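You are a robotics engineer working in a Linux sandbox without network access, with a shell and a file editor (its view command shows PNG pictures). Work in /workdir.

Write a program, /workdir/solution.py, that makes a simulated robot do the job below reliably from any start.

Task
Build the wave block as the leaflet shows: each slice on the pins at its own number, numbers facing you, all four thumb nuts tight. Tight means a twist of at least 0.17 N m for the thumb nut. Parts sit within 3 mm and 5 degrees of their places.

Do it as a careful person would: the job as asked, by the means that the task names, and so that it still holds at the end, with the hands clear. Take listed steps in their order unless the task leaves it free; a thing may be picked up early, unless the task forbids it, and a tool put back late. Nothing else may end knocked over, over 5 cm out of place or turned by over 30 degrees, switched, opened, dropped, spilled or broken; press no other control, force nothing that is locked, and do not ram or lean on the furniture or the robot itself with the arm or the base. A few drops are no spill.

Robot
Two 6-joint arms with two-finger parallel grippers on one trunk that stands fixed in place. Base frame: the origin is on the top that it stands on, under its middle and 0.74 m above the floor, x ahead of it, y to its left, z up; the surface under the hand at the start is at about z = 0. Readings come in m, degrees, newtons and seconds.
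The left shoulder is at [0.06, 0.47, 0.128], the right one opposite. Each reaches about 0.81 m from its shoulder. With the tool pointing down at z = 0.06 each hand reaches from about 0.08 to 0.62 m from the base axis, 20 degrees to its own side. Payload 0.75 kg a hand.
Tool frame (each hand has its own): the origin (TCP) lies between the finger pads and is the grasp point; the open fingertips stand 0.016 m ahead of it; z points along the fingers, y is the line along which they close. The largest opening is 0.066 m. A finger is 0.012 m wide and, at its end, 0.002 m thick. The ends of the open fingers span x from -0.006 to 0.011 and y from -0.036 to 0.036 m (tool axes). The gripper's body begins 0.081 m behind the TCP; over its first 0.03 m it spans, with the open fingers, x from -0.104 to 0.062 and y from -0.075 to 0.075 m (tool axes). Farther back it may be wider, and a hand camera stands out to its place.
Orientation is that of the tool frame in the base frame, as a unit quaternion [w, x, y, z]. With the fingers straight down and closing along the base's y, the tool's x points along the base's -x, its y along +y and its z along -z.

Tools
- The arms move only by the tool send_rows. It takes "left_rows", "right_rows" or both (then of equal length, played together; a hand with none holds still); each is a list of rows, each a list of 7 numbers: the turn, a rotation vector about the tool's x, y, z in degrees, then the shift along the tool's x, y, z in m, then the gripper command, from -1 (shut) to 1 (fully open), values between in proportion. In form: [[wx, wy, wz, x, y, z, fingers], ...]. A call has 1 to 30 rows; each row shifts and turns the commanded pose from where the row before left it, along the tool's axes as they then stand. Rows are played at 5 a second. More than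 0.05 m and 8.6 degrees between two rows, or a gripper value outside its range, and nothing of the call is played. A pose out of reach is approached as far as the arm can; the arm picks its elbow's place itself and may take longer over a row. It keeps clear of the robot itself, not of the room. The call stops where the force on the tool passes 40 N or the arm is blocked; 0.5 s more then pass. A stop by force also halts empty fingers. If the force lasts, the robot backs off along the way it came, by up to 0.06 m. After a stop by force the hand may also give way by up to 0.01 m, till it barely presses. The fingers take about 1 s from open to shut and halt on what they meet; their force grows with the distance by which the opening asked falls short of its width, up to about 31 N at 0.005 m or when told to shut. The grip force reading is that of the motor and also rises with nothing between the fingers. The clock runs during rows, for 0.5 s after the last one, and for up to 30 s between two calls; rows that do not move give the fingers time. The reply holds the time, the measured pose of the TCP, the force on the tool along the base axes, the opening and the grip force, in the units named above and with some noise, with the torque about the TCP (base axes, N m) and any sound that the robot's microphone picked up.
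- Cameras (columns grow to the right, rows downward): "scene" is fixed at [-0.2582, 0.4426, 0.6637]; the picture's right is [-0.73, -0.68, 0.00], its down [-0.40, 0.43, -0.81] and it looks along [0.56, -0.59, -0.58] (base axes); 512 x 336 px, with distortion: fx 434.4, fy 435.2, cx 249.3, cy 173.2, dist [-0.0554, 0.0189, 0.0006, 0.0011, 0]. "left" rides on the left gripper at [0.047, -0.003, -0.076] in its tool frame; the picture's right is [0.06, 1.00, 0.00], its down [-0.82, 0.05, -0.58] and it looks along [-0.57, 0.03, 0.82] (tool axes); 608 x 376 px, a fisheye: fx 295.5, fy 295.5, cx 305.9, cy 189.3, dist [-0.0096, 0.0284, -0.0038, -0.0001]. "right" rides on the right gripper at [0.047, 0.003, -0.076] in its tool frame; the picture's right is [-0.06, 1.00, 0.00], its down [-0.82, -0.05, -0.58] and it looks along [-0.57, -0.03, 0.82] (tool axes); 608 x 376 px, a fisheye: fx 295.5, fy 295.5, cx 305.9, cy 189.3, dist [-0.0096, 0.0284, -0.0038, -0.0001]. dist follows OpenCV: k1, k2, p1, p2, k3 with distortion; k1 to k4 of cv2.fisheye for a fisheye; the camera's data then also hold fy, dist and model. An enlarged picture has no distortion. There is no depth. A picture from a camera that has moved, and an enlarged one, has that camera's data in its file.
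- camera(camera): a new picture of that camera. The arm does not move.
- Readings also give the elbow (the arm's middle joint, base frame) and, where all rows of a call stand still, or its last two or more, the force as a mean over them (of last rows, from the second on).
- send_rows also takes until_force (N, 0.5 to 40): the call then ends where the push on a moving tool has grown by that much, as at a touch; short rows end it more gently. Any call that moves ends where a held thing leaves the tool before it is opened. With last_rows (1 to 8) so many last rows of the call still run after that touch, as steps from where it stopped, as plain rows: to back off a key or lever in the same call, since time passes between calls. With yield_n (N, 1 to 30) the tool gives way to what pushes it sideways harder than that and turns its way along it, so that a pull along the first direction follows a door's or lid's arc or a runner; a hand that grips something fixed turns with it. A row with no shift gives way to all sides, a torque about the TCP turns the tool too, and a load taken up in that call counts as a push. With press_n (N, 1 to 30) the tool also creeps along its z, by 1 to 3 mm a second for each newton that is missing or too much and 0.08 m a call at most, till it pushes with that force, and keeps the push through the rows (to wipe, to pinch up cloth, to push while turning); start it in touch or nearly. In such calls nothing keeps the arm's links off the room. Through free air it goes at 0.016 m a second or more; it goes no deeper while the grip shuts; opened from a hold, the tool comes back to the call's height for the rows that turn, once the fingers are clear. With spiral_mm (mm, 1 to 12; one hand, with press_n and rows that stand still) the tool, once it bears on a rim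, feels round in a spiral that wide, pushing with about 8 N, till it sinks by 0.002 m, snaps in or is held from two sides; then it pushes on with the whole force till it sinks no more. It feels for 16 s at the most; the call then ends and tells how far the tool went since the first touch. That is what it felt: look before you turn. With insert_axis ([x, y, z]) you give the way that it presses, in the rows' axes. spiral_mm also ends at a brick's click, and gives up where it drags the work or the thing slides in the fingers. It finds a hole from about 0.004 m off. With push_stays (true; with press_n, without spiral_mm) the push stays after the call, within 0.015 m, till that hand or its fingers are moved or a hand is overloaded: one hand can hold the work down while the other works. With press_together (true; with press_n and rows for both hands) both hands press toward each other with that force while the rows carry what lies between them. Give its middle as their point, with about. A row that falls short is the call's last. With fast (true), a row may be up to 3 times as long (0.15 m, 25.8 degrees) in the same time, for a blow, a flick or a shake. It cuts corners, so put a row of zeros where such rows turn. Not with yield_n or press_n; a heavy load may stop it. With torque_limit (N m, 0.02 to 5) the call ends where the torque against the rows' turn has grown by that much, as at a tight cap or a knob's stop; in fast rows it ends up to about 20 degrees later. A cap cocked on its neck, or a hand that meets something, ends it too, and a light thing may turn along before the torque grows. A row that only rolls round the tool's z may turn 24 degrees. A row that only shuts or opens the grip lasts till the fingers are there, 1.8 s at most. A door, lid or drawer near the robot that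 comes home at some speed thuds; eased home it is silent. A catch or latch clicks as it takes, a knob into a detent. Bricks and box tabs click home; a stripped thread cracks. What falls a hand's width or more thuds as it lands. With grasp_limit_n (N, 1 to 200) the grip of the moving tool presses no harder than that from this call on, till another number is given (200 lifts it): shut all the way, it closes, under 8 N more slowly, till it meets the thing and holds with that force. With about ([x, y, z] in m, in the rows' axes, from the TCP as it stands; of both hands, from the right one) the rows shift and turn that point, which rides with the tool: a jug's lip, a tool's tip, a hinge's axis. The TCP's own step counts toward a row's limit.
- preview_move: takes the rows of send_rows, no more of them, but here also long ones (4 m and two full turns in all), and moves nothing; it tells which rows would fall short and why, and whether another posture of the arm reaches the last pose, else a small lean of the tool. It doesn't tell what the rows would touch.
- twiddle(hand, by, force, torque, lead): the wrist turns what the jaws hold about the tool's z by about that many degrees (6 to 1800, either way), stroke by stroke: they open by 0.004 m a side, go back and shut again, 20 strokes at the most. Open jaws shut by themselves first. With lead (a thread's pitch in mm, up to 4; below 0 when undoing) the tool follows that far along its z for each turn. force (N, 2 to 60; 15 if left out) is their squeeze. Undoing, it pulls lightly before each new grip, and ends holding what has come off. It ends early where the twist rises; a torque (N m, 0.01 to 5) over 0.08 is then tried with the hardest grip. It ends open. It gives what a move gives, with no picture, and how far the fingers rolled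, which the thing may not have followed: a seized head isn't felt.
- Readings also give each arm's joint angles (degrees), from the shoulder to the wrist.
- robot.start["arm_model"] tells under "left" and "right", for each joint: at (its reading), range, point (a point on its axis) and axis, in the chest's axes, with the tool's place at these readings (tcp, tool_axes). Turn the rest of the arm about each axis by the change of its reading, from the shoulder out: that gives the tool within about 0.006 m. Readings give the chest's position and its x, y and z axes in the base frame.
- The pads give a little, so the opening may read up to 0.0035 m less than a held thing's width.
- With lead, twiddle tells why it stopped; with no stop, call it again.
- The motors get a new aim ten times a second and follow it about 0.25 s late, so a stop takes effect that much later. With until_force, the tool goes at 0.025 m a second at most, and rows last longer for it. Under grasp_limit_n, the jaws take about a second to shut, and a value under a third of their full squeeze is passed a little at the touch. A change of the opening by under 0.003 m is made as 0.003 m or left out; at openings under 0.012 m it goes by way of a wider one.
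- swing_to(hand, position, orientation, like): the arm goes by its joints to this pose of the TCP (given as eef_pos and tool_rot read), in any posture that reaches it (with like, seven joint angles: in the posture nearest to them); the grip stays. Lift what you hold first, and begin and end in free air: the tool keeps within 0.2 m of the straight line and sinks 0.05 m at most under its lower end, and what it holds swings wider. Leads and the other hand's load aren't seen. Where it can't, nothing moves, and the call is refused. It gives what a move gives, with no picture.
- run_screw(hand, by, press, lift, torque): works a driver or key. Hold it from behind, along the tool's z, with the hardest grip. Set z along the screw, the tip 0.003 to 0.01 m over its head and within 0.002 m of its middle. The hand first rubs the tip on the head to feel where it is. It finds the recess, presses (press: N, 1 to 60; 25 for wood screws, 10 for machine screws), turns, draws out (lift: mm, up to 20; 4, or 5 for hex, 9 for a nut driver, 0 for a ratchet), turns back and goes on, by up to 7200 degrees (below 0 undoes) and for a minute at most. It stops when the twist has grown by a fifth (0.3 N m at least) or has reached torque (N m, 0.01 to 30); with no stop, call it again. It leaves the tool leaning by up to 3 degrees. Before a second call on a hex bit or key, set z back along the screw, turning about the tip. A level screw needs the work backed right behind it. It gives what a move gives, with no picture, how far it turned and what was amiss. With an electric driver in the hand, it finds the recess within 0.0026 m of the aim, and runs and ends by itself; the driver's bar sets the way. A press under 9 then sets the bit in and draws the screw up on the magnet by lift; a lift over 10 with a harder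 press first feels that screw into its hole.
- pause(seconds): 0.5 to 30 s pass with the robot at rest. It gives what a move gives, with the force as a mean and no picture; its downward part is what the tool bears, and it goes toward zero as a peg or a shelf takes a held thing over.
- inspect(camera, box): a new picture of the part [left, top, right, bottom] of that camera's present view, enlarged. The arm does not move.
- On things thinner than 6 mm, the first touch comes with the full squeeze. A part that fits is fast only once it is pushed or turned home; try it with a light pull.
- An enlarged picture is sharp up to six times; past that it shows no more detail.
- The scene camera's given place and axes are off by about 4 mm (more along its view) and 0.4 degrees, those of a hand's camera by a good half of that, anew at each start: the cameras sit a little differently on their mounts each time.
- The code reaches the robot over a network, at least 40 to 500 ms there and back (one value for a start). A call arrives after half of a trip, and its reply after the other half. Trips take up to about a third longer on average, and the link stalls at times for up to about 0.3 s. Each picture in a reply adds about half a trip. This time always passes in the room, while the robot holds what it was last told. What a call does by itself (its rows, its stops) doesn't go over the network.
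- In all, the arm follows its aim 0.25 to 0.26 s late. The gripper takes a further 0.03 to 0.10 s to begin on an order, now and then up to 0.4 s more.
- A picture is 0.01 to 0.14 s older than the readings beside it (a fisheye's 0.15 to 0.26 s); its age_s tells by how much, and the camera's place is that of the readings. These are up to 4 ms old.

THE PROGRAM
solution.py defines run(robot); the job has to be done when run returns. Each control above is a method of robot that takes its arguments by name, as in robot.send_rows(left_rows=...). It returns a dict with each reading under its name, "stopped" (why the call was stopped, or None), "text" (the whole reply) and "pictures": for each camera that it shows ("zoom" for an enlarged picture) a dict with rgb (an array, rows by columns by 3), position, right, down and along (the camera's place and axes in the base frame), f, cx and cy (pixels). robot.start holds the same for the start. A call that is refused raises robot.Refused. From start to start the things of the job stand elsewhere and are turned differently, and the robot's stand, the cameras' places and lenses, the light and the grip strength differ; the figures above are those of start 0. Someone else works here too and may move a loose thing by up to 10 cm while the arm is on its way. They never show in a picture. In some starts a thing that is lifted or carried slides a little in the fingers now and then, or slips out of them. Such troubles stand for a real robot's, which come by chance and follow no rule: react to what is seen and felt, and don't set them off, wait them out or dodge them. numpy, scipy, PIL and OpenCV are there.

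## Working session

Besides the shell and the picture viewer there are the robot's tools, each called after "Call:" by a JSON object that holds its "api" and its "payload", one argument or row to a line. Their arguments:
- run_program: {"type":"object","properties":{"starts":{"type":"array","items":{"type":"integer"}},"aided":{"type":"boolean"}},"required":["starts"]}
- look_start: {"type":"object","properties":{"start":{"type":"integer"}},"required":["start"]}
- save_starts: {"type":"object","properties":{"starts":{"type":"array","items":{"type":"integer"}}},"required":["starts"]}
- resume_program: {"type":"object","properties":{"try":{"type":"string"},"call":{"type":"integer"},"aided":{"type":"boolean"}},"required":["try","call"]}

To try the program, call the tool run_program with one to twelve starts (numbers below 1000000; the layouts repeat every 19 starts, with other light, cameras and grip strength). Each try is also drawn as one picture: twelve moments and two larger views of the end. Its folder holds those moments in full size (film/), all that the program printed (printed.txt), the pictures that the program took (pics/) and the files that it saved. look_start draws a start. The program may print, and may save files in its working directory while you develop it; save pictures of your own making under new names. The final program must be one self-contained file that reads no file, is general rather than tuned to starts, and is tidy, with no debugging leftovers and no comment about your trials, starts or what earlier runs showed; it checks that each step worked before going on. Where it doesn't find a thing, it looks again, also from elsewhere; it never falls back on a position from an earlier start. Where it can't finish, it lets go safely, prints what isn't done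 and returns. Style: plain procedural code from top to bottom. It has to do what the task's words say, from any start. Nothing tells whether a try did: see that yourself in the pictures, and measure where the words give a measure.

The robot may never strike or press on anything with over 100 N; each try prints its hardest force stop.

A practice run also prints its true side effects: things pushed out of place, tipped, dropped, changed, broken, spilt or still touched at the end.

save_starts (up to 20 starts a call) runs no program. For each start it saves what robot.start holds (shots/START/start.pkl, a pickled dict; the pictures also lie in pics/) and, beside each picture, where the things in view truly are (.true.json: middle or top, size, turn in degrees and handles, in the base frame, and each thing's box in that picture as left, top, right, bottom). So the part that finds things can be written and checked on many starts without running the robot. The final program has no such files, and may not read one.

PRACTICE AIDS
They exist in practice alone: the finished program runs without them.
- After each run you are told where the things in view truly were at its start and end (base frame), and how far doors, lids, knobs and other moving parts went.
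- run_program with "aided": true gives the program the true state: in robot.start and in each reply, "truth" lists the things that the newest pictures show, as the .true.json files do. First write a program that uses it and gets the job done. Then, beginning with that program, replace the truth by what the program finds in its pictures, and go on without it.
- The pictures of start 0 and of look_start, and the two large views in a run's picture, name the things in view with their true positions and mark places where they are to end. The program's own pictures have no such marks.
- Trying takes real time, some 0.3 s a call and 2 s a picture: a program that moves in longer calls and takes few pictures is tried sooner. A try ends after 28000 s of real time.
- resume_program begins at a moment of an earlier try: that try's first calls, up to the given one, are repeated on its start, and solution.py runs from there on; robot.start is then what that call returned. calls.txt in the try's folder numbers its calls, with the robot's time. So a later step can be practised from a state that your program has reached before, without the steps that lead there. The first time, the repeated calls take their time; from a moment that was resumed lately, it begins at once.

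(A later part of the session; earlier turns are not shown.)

```bash
cd /workdir; ls; wc -l src/*.py; cat build.py; cat x7.py; cat devlog.py
```

```text
an1.py
an2.py
an3.py
base0.py
build.py
cal1.pkl
cal1.py
cal2.py
cal3.pkl
cal3.py
cal4.py
cal5.py
dev.py
dev0.py
devlog.py
digits.pkl
geo1.py
geo2.pkl
geo2.py
geo3.py
geo4.py
geo5.py
geo6.py
geo7.py
mont.py
o1.txt
o2.txt
pics
runs
shots
solution.py
src
src_old1
src_old2
st1.py
start0
t1.py
t10.py
t11.py
t12.py
t13.py
t14.py
t15.py
t16.py
t17.py
t18.py
t19.py
t2.py
t20.py
t21.py
t22.py
t23.py
t24.py
t25.py
t26.py
t27.py
t28.py
t29.py
t3.py
t30.py
t31.py
t32.py
t4.py
t5.py
t6.py
t7.py
t8.py
t9.py
v
x1.py
x2.py
x3.py
x4.py
x5.py
x6.py
x7.py
     8 src/00_head.py
    88 src/05_constants.py
   128 src/10_geometry.py
   209 src/20_shapes.py
    92 src/30_fit.py
   191 src/40_arm.py
   181 src/45_room.py
   152 src/50_camera.py
   250 src/60_find.py
   294 src/70_plan.py
   283 src/75_handle.py
   109 src/80_nuts.py
    58 src/85_recover.py
   116 src/89_job.py
  2159 total
import sys, glob, re
def source(extra=None):
    s = ''.join(open(f).read() + '\n' for f in sorted(glob.glob('/workdir/src/*.py')))
    return s + (open('/workdir/' + extra).read() if extra else '')
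if __name__ == '__main__':
    if sys.argv[1:] == ['final']:
        s = ''.join(l for l in source().splitlines(True) if not re.match(r'\s*(note|checkpoint)\(', l))
        s = re.sub(r'\n{4,}', '\n\n\n', s).rstrip() + '\n'
    else: s = source(sys.argv[1] if sys.argv[1:] else None) + open('/workdir/devlog.py').read()
    compile(s, 'solution.py', 'exec'); open('/workdir/solution.py', 'w').write(s); print(len(s.splitlines()), 'lines')
def run(robot):
    job=load_job(robot,'/workdir/runs/010_start0/job_bar1_463.pkl')
    for a in job['arms'].values(): a['failures']=[]; lose_aim(a)
    for p in job['parts']: p['misread']=False
    for index in range(4):
        if not install(job,'nut',index): note('GAVE UP'); break
    for nut in job['parts']:
        if nut['kind']=='nut' and nut['place'] is not None: go_over(job,nut); note('tight',nut['tight'])
    for hand, arm in job["arms"].items():
        travel(job, hand, home_of(arm))

# ======== development wrapper (not part of the final program)
import pickle as _pickle, time as _time, traceback as _tb
_LOG = []; _NOTES = []
def note(*a):
    s = ' '.join(np.array2string(np.asarray(x), precision=2, suppress_small=True, max_line_width=200) if isinstance(x, (np.ndarray, tuple)) else ('%.2f' % x if isinstance(x, float) else str(x)) for x in a)
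    _NOTES.append('[%d] %s' % (len(_LOG), s))
    if globals().get('ECHO'): print(_NOTES[-1])
    else: open('notes.txt', 'a').write(_NOTES[-1] + '\n')
def _strip(r):
    e = dict(r); e['pictures'] = {c: {a: b for a, b in p.items() if a != 'rgb'} for c, p in r['pictures'].items()}; e['text'] = r.get('text', '')[-600:]
    return e
class _Spy:
    def __init__(s, robot): s._r = robot; s.start = robot.start; s.Refused = robot.Refused
    def __getattr__(s, name):
        def f(**k):
            try: r = getattr(s._r, name)(**k)
            except s.Refused as e:
                _LOG.append({'call': name, 'args': k, 'refused': str(e)}); note('REFUSED', name, str(e)[:200]); raise
            _LOG.append({'call': name, 'args': k, 'reply': _strip(r), 'real': _time.time(), 'cpu': _time.process_time()})
            if r.get('stopped'): note('stopped:', str(r['stopped'])[:150])
            return r
        return f
def checkpoint(job, name):
    note('checkpoint', name)
    if not globals().get('ECHO'): _pickle.dump({k: v for k, v in job.items() if k not in ('robot', 'views')}, open('job_%s_%d.pkl' % (name, len(_LOG)), 'wb'))
_run = run
def run(robot):
    t0 = _time.time()
    try: _run(_Spy(robot))
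    except Exception: print(_tb.format_exc()[-900:]); note(_tb.format_exc())
    finally:
        _pickle.dump({'log': _LOG, 'start': _strip(robot.start)}, open('log.pkl', 'wb'))
        print('calls', len(_LOG), 'real', int(_time.time() - t0), 'cpu', int(_time.process_time()))
def load_job(robot, path):
    job = _pickle.load(open(path, 'rb')); job['robot'] = robot; job['views'] = []; take_readings(job, robot.start); return job
```

```bash
cd /workdir; cat src/00_head.py src/05_constants.py src/10_geometry.py src/20_shapes.py
```

```text
import math

import cv2
import numpy as np
from scipy.optimize import least_squares, linear_sum_assignment
from scipy.spatial import ConvexHull, cKDTree
from scipy.spatial.transform import Rotation

# The kit (m).
WAVE = np.array([64.3, 72.8, 77.0, 75.8, 70.5, 63.2, 56.9, 54.8, 58.1, 66.0, 76.1, 85.3, 90.6]) / 1000
SLICE_HALF_THICKNESS, SLICE_HALF_FOOT, SLICE_HALF_BODY = 0.009, 0.039, 0.022
FOOT_HEIGHT = 0.0147
SLICE_HOLE_RADIUS, STUD_HOLE_RADIUS = 0.0034, 0.0036
SPACER_HALF_WIDTH, SPACER_HALF_LENGTH = 0.0109, 0.0409
BAR_HALF_WIDTH, BAR_HALF_LENGTH = 0.007, 0.163
NUT_HEIGHT, NUT_RADIUS, NUT_FACE_RADIUS, NUT_HOLE_RADIUS, NUT_COLLAR = 0.016, 0.012, 0.011, 0.0033, 0.005
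PLATE_HEIGHT, PLATE_HALF_LENGTH, PLATE_FRONT, PLATE_BACK = 0.0138, 0.1836, -0.0619, 0.0487
STRIP_HALF_LENGTH, STRIP_FRONT, STRIP_BACK = 0.120, -0.059, -0.043
PIN_PITCH, ROW_HALF_SPACING, STUD_X = 0.019, 0.0305, 0.150
PIN_HEIGHT, STUD_HEIGHT = 0.0119, 0.038
PIN_PROFILE = [(0.00295, 0.0), (0.00295, 0.0102), (0.00175, PIN_HEIGHT)]
STUD_PROFILE = [(0.003, 0.0), (0.003, 0.037), (0.002, STUD_HEIGHT)]
LEAFLET_HALF_WIDTH, LEAFLET_TOP, LEAFLET_DEPTH = 0.211, (0.125, 0.272), 0.16
KIT = {"slice": 12, "spacer": 2, "bar": 2, "nut": 4}

# How high over its seat each kind of part meets its pins or studs (m).
ENTRY = {"slice": PIN_HEIGHT, "spacer": STUD_HEIGHT, "bar": STUD_HEIGHT - FOOT_HEIGHT, "nut": STUD_HEIGHT - 2 * FOOT_HEIGHT}

# The printed figures as strokes (mm), and how warm the white, grey and blue slices look beside the table.
FIGURES = {
    "0": [[(0, 5.5), (2.3, 4), (3.1, 0), (2.3, -4), (0, -5.5), (-2.3, -4), (-3.1, 0), (-2.3, 4), (0, 5.5)]],
    "1": [[(-3, 3.3), (0.3, 5.4), (0.3, -5.4)], [(-3.1, -5.4), (3.4, -5.4)]],
    "2": [[(-3, 3), (-2, 5), (0, 5.5), (2.2, 4.8), (3, 3), (2, 0.6), (-1.5, -2.4), (-3.2, -5.4), (3.5, -5.4)]],
    "3": [[(-3, 3.4), (-1.8, 5.1), (0, 5.5), (2.3, 4.7), (2.8, 2.8), (1.6, 0.7), (-0.7, 0.1), (1.6, -0.3),
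           (3.2, -2.6), (2.3, -4.8), (0, -5.5), (-2.2, -4.8), (-3.3, -3)]],
    "4": [[(2, -5.6), (2, 5.4), (1, 5.4), (-3.8, -2.6), (4, -2.6)]],
    "5": [[(3, 5.4), (-2.5, 5.4), (-2.9, 0), (0, 1.2), (2.4, 0.3), (3.3, -2), (2.3, -4.7), (0, -5.5),
           (-2.2, -4.8), (-3.2, -3.2)]],
    "6": [[(2.8, 4), (1.5, 5.3), (0, 5.5), (-2.2, 4), (-3.1, 0), (-2.3, -4.2), (0, -5.5), (2.3, -4.6), (3.2, -2),
           (2.3, 0.4), (0.2, 1.2), (-2.8, -0.5)]],
    "7": [[(-3.4, 5.4), (3.2, 5.4), (0.2, 0), (-1, -5.6)]],
    "8": [[(0, 0.3), (-2.3, 1.3), (-2.8, 3.2), (-1.8, 5.1), (1.8, 5.1), (2.8, 3.2), (2.3, 1.3), (0, 0.3), (-2.6, -0.8),
           (-3.2, -2.8), (-2, -5.1), (2, -5.1), (3.2, -2.8), (2.6, -0.8), (0, 0.3)]],
    "9": [[(-2.8, -4), (-1.5, -5.3), (0, -5.5), (2.2, -4), (3.1, 0), (2.3, 4.2), (0, 5.5), (-2.3, 4.6), (-3.2, 2),
           (-2.3, -0.4), (-0.2, -1.2), (2.8, 0.5)]],
}
SLICE_WARMTH = {1: 0.33, 2: 0.09, 0: -0.28}

# The hand (m, tool frame; a finger's y counts outward from its pad).
HANDS = ("left", "right")
FULL_GAP = 0.066
FINGER_EDGES = np.array([[8.35, 0.47, 18.46], [-1.6, 0.09, 17.5], [16.2, 18.0, -21.2], [-20.5, 5.3, -34.2]]) / 1000
FINGER_SECTIONS = np.array([[-2.5, 9, 0, 2.5, 18], [-10, 13, 1.8, 11, -2], [-17, 18, 3.7, 18.5, -21],
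                            [-27, 31, 6.5, 26, -46], [-27, 31, 7.5, 26, -56], [-22, 24, 8, 26, -68]]) / 1000
HAND_BOXES = np.array([[-22, 24, -75, 75, -94, -68], [20, 62, -16, 16, -98, -72],
                       [-104, -25, -26, 26, -138, -90], [-32, 32, -32, 32, -230, -90]]) / 1000
PAD = np.array([0.003, 0.0, 0.012])
CAMERA_PLACE, PICTURE_SIZE = np.array([0.047, 0.0, -0.076]), (608, 376)

# The arm (m and degrees), with the joints of both arms counted the same way round.
UPPER_ARM, FOREARM, WRIST_TO_TCP, STRAIGHT_ELBOW = np.array([0.05955, 0.0, 0.3]), 0.3, 0.2, 12.0
JOINT_LOW = np.array([-120.0, -95.0, 16.0, -95.0, 14.0, -170.0])
JOINT_HIGH = np.array([120.0, 66.0, 166.0, 95.0, 122.0, 170.0])
JOINT_FRICTION = np.array([0.16, 0.4, 0.4, 0.16, 0.17, 0.16])
FRICTION_PER_LEVER, SAG_PER_LEVER = np.array([0, 1.9, 0, 0, 0, 0]), np.array([0, 3.9, 1.0, 0, 0, 0])
ROW_SHIFT, ROW_TURN, ROWS_PER_CALL = 0.048, 8.4, 30
DOWN = np.diag([-1.0, 1.0, -1.0])

# The top on which the work lies (m).
WORK_AREA, MAP_CELL, CLUTTER_CELL = (0.02, 0.74, -0.62, 0.46), 0.002, 0.004
HOME, TRAVEL_ROOM, TRAVEL_HEIGHT = np.array([0.26, 0.0, 0.27]), 0.016, 0.105

# Points of the table that each hand looks at first (m), with the camera's yaw and lean (degrees).
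SURVEY = {
    "right": [(0.27, -0.17, 0, 10), (0.23, -0.1, 20, 0), (0.3, -0.04, 90, 0), (0.28, -0.16, 90, 15),
              (0.3, -0.28, 100, 10), (0.17, -0.25, 75, 10), (0.4, -0.15, 0, 5), (0.52, -0.13, 10, -20),
              (0.55, -0.42, 0, -15), (0.44, -0.45, 0, 5), (0.33, -0.44, 0, 10), (0.25, -0.47, 0, 22),
              (0.35, -0.53, -90, 5), (0.35, -0.41, -90, 10), (0.33, -0.27, -80, 25)],
    "left": [(0.28, -0.09, -35, -12), (0.22, 0.02, -5, 5), (0.28, -0.13, -90, -20), (0.29, 0.0, -90, 0),
             (0.15, 0.08, -60, 10), (0.33, 0.1, -100, 10), (0.38, 0.22, -90, 10), (0.3, 0.16, 0, 12),
             (0.42, 0.12, 0, 5), (0.54, 0.15, 0, -18), (0.38, 0.34, -20, 10), (0.36, 0.1, 60, 25)],
}

# How far each finger stands off a part before it is taken and after it is seated (m), and what a regrasp costs.
PICK_SLACK, TIGHT_SLACK, SEAT_SLACK, REGRASP_COST = 0.007, 0.004, 0.003, 3.0

# The share of a thing's edges that a picture has to show for it to count as seen, and under which it is gone.
SEEN, GONE = 0.42, 0.25



# Turning a nut: the TCP's height over the bar and the fingers' opening (m), and the strokes to choose from (degrees).
NUT_TOOL_HEIGHT, NUT_GAP, STROKES = 0.023, 0.031, (135, 90, 45)

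# Twists as they are read, with the wrist's friction (N m): a nut that has come down, is tight, and needs no more.
SNUG, TIGHT, FIRM = 0.14, 0.21, 0.30
# ---------------------------------------------------------------- poses and lenses

def frame(position=(0, 0, 0), rotation=None):
    pose = np.eye(4)
    pose[:3, 3] = position
    if rotation is not None:
        pose[:3, :3] = rotation
    return pose


def turn(axis, degrees):
    c, s = math.cos(math.radians(degrees)), math.sin(math.radians(degrees))
    if axis == "x":
        return np.array([[1, 0, 0], [0, c, -s], [0, s, c]])
    if axis == "y":
        return np.array([[c, 0, s], [0, 1, 0], [-s, 0, c]])
    return np.array([[c, -s, 0], [s, c, 0], [0, 0, 1]])


def upright(x, y, z, yaw):
    return frame((x, y, z), turn("z", yaw))


def raised(pose, height):
    return frame((0, 0, height)) @ pose


def inverse(pose):
    back = pose[:3, :3].T
    return frame(-back @ pose[:3, 3], back)


def carry(pose, points):
    return np.asarray(points) @ pose[:3, :3].T + pose[:3, 3]


def rotation_of(vector):
    return cv2.Rodrigues(np.asarray(vector, float))[0]


def vector_of(rotation):
    return Rotation.from_matrix(rotation).as_rotvec()


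def pose_of(step):
    """The pose given by a shift (m) and a rotation vector (radians)."""
    return frame(step[:3], rotation_of(step[3:]))


def step_of(pose):
    return np.concatenate([pose[:3, 3], vector_of(pose[:3, :3])])


def spread(shift_mm, turn_degrees):
    """Six standard deviations in m and radians; each argument is one number or three."""
    return np.concatenate([np.ones(3) * shift_mm / 1000, np.radians(np.ones(3) * turn_degrees)])


def yaw_of(pose):
    return math.degrees(math.atan2(pose[1, 0], pose[0, 0]))


def levelled(pose):
    return upright(*pose[:2, 3], 0, yaw_of(pose))


def tilt_of(pose):
    return math.degrees(math.acos(np.clip(pose[2, 2], -1, 1)))


def apart(first, second):
    """Distance (m) and angle (degrees) between two poses."""
    step = step_of(inverse(first) @ second)
    return np.linalg.norm(step[:3]), math.degrees(np.linalg.norm(step[3:]))


def unit(vectors):
    vectors = np.asarray(vectors, float)
    return vectors / (np.linalg.norm(vectors, axis=-1, keepdims=True) + 1e-12)


def lens_pixels(lens, points):
    """Pixels of points that are given in the camera's own frame."""
    x, y, z = points[..., 0], points[..., 1], points[..., 2]
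    if lens.get("model") == "fisheye":
        radius = np.hypot(x, y) + 1e-12
        angle = np.arctan2(radius, z)
        k, square = lens["dist"], np.minimum(angle * angle, 2.5)
        scale = angle * (1 + square * (k[0] + square * (k[1] + square * (k[2] + square * k[3])))) / radius
    else:
        scale = 1 / np.maximum(z, 1e-4)
    return np.stack([lens["f"] * x * scale + lens["cx"],
                     lens.get("fy", lens["f"]) * y * scale + lens["cy"]], -1)


def lens_rays(lens, pixels):
    a = (pixels[..., 0] - lens["cx"]) / lens["f"]
    b = (pixels[..., 1] - lens["cy"]) / lens.get("fy", lens["f"])
    if lens.get("model") != "fisheye":
        return unit(np.stack([a, b, np.ones_like(a)], -1))
    bent = np.hypot(a, b) + 1e-12
    angle, k = bent, lens["dist"]
    for _ in range(6):
        square = angle * angle
        angle = bent / (1 + square * (k[0] + square * (k[1] + square * (k[2] + square * k[3]))))
    return np.stack([a * np.sin(angle) / bent, b * np.sin(angle) / bent, np.cos(angle)], -1)


def pixels_of(view, points):
    return lens_pixels(view["lens"], (points - view["pose"][:3, 3]) @ view["pose"][:3, :3])


def ground_points(view, pixels, height):
    """Where the rays through these pixels meet a level plane."""
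    rays = lens_rays(view["lens"], np.asarray(pixels, float)) @ view["pose"][:3, :3].T
    eye = view["pose"][:3, 3]
    return eye + rays * ((height - eye[2]) / np.minimum(rays[..., 2], -1e-3))[..., None]


def sample(image, pixels, nearest=False):
    """The image's values at an array of pixels of any shape; 0 outside."""
    flat = np.clip(pixels.reshape(-1, 2), -50, 5000).astype(np.float32)
    count = len(flat)
    flat = np.pad(flat, ((0, -count % 256 if count else 256), (0, 0))).reshape(-1, 256, 2)
    values = cv2.remap(image, flat, None, cv2.INTER_NEAREST if nearest else cv2.INTER_LINEAR)
    return values.reshape((-1,) + image.shape[2:])[:count].reshape(pixels.shape[:-1] + image.shape[2:])


# ---------------------------------------------------------------- shapes of the parts

def empty_shape():
    return {"points": np.zeros((0, 3)), "tangents": np.zeros((0, 3)), "solids": [], "rounds": []}


def add_line(shape, start, end, gap=0.003):
    start, end = np.array(start, float), np.array(end, float)
    length = np.linalg.norm(end - start)
    count = int(np.clip(round(length / gap), 3, 36))
    share = (0.0012 + (length - 0.0024) * (np.arange(count) + 0.5) / count) / length
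    shape["points"] = np.vstack([shape["points"], start + share[:, None] * (end - start)])
    shape["tangents"] = np.vstack([shape["tangents"], np.tile((end - start) / length, (count, 1))])


def add_loop(shape, corners):
    for index, corner in enumerate(corners):
        add_line(shape, corner, corners[index - 1])


def circle(x, y, z, radius, count):
    angles = np.arange(count) * 2 * np.pi / count
    return np.stack([x + radius * np.cos(angles), y + radius * np.sin(angles), np.full(count, z)], 1)


def add_ring(shape, x, y, z, radius, count=14):
    shape["points"] = np.vstack([shape["points"], circle(x, y, z, radius, count)])
    shape["tangents"] = np.vstack([shape["tangents"], np.cross([0, 0, 1], circle(0, 0, 0, 1, count))])


def solid_of(corners):
    """A convex body as its corners and its faces' planes."""
    corners = np.array(corners, float)
    return {"corners": corners, "planes": np.unique(np.round(ConvexHull(corners).equations, 7), axis=0)}


def rectangle(x0, x1, y0, y1, z):
    return [(x0, y0, z), (x1, y0, z), (x1, y1, z), (x0, y1, z)]


def box(x0, x1, y0, y1, z0, z1):
    return solid_of(rectangle(x0, x1, y0, y1, z0) + rectangle(x0, x1, y0, y1, z1))


def add_block(shape, half_x, half_y, height):
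    low, high = (rectangle(-half_x, half_x, -half_y, half_y, z) for z in (0, height))
    add_loop(shape, low)
    add_loop(shape, high)
    for below, above in zip(low, high):
        add_line(shape, below, above)
    shape["solids"].append(solid_of(low + high))


def add_round(shape, x, y, profile):
    """A turned body on an upright axis; profile lists (radius, height) from the bottom up."""
    shape["rounds"].append((x, y, np.array(profile)))
    shape["solids"].append(solid_of(np.vstack([circle(x, y, z, r, 10) for r, z in profile])))


def slice_shape(number):
    """Origin under the middle; x points to the next higher number, the numbered end is at -y."""
    shape = empty_shape()
    x, foot, body = SLICE_HALF_THICKNESS, SLICE_HALF_FOOT, SLICE_HALF_BODY
    tops = {-1: WAVE[number - 1], 1: WAVE[number]}
    add_loop(shape, rectangle(-x, x, -foot, foot, 0))
    for end in (-1, 1):
        add_loop(shape, rectangle(-x, x, end * body, end * foot, FOOT_HEIGHT))
        add_ring(shape, 0, end * ROW_HALF_SPACING, FOOT_HEIGHT, SLICE_HOLE_RADIUS)
        for side in (-1, 1):
            add_line(shape, (side * x, end * foot, 0), (side * x, end * foot, FOOT_HEIGHT))
            add_line(shape, (side * x, end * body, FOOT_HEIGHT), (side * x, end * body, tops[side]))
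    top = [(side * x, end * body, tops[side]) for side, end in ((-1, -1), (1, -1), (1, 1), (-1, 1))]
    add_loop(shape, top)
    shape["solids"] = [box(-x, x, -foot, foot, 0, FOOT_HEIGHT), solid_of(rectangle(-x, x, -body, body, 0) + top)]
    return shape


def drilled_shape(half_x, half_y, hole_y):
    """A spacer or a bar: origin under the middle, the two holes along y."""
    shape = empty_shape()
    add_block(shape, half_x, half_y, FOOT_HEIGHT)
    for end in (-1, 1):
        add_ring(shape, 0, end * hole_y, FOOT_HEIGHT, STUD_HOLE_RADIUS)
    return shape


def pin_x(number):
    return (number - 6.5) * PIN_PITCH


def plate_shape():
    """Origin on the table under the pins' middle, with the axes of a slice that sits on it."""
    shape = empty_shape()
    outline = rectangle(-PLATE_HALF_LENGTH, PLATE_HALF_LENGTH, PLATE_FRONT, PLATE_BACK, PLATE_HEIGHT)
    add_loop(shape, outline)
    add_loop(shape, rectangle(-STRIP_HALF_LENGTH, STRIP_HALF_LENGTH, STRIP_FRONT, STRIP_BACK, PLATE_HEIGHT))
    shape["solids"].append(box(-PLATE_HALF_LENGTH, PLATE_HALF_LENGTH, PLATE_FRONT, PLATE_BACK, 0, PLATE_HEIGHT))
    for y in (-ROW_HALF_SPACING, ROW_HALF_SPACING):
        for number in range(1, 13):
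            add_round(shape, pin_x(number), y, [(r, PLATE_HEIGHT + z) for r, z in PIN_PROFILE])
        for x in (-STUD_X, STUD_X):
            add_round(shape, x, y, [(r, PLATE_HEIGHT + z) for r, z in STUD_PROFILE])
    return shape


def nut_shape():
    shape = empty_shape()
    add_ring(shape, 0, 0, NUT_HEIGHT, NUT_HOLE_RADIUS, 20)
    add_ring(shape, 0, 0, NUT_HEIGHT, NUT_FACE_RADIUS, 32)
    add_round(shape, 0, 0, [(NUT_RADIUS, NUT_COLLAR), (NUT_RADIUS, NUT_HEIGHT - 0.001)])
    shape["solids"].append(solid_of(np.vstack([circle(0, 0, z, 0.008, 8) for z in (0, NUT_COLLAR)])))
    return shape


def leaflet_shape():
    """Origin under the middle of the leaning sheet's lower edge, with y pointing away from the reader."""
    shape = empty_shape()
    half = LEAFLET_HALF_WIDTH
    sheet = [(-half, 0, 0), (half, 0, 0), (half, *LEAFLET_TOP), (-half, *LEAFLET_TOP)]
    add_loop(shape, sheet)
    shape["solids"].append(solid_of(sheet + [(-half, LEAFLET_DEPTH, 0), (half, LEAFLET_DEPTH, 0)]))
    return shape


def kit_shapes():
    shapes = {number: slice_shape(number) for number in range(1, 13)}
    low = shapes[1]["points"][:, 2] < WAVE.min() - 0.003
    shapes["slice"] = dict(shapes[7], points=shapes[1]["points"][low], tangents=shapes[1]["tangents"][low])
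    shapes["spacer"] = drilled_shape(SPACER_HALF_WIDTH, SPACER_HALF_LENGTH, ROW_HALF_SPACING)
    shapes["bar"] = drilled_shape(BAR_HALF_WIDTH, BAR_HALF_LENGTH, STUD_X)
    shapes["nut"] = nut_shape()
    for shape in shapes.values():
        shape["skin"] = skin_of(shape["solids"], 0.008)
    return {**shapes, "plate": plate_shape(), "leaflet": leaflet_shape()}


def finger_solids(gap):
    solids = []
    for side in (-1, 1):
        rings = [rectangle(x0, x1, side * (gap / 2 + y0), side * (gap / 2 + y1), z)
                 for x0, x1, y0, y1, z in FINGER_SECTIONS]
        solids += [solid_of(sum(rings[:3], [])), solid_of(sum(rings[2:], []))]
    return solids


def finger_shape(gap):
    """The fingers' edges that stand out in the hand's own camera."""
    shape = empty_shape()
    for side in (-1, 1):
        near_tip, far_tip, near_root, far_root = (FINGER_EDGES + [0, gap / 2, 0]) * [1, side, 1]
        add_line(shape, near_tip, far_tip, 0.001)
        add_line(shape, near_tip, near_root, 0.002)
        add_line(shape, far_tip, far_root, 0.003)
    return shape


def shape_about(shape, origin):
    """The same shape with its origin at this point."""
    return {"points": shape["points"] - origin, "tangents": shape["tangents"],
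            "solids": [solid_of(solid["corners"] - origin) for solid in shape["solids"]],
            "rounds": [(x - origin[0], y - origin[1], profile - [0, origin[2]]) for x, y, profile in shape["rounds"]]}


def outline_points(shape, eye):
    """Points and tangents of a shape's edges and of its round bodies' rims as seen from eye."""
    points, tangents = [shape["points"]], [shape["tangents"]]
    for x, y, profile in shape["rounds"]:
        sight = unit(np.array([x, y, profile[:, 1].mean()]) - eye)
        across = unit(np.cross(sight, [1e-4, 0, 1]))
        count = 10 if profile[:, 0].max() < 0.005 else 24
        flat = circle(0, 0, 0, 1, count * 2)[1::2]
        outward = flat[:, :1] * across + flat[:, 1:2] * np.cross(sight, across)
        level = np.linalg.norm(outward[:, :2], axis=1)
        rim = profile[np.argmax(level[:, None] * profile[:, 0] + outward[:, 2:] * profile[:, 1], axis=1)]
        points.append(np.column_stack([(x, y) + unit(outward[:, :2]) * rim[:, :1], rim[:, 1]]))
        tangents.append(np.cross(sight, outward))
        if abs(sight[2]) < 0.99:
            (radius, low), (_, high) = profile[:2]
            heights = np.linspace(low, high, max(4, int((high - low) / 0.003) + 2))[1:-1]
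            for side in (-1, 1):
                points.append(np.array([x, y, 0]) + side * radius * across + heights[:, None] * [0, 0, 1])
                tangents.append(np.tile([0.0, 0.0, 1.0], (len(heights), 1)))
    return np.vstack(points), np.vstack(tangents)


def hidden(points, eye, bodies, swell=0.0):
    """Which points are covered by the bodies, a list of (solids, pose), grown by swell."""
    covered = np.zeros(len(points), bool)
    for solids, pose in bodies:
        back = inverse(pose)
        start, origin = carry(back, points), carry(back, eye)
        way = origin - start
        length = np.einsum("ij,ij->i", way, way)
        for solid in solids:
            middle = solid["corners"].mean(0)
            reach = np.linalg.norm(solid["corners"] - middle, axis=1).max() + 2 * max(swell, 0)
            share = np.clip(np.einsum("ij,ij->i", middle - start, way) / length, 0, 1)
            near = np.nonzero(np.linalg.norm(start + share[:, None] * way - middle, axis=1) < reach)[0]
            if len(near) == 0:
                continue
            height = start[near] @ solid["planes"][:, :3].T + solid["planes"][:, 3] - swell
            rate = way[near] @ solid["planes"][:, :3].T
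            crossing = -height / np.where(np.abs(rate) < 1e-12, 1e-12, rate)
            enter = np.where(rate <= -1e-12, crossing, 0).max(1)
            leave = np.where(rate > -1e-12, crossing, 1).min(1)
            covered[near] |= np.maximum(enter, 0) < np.minimum(leave, 1)
    return covered
```

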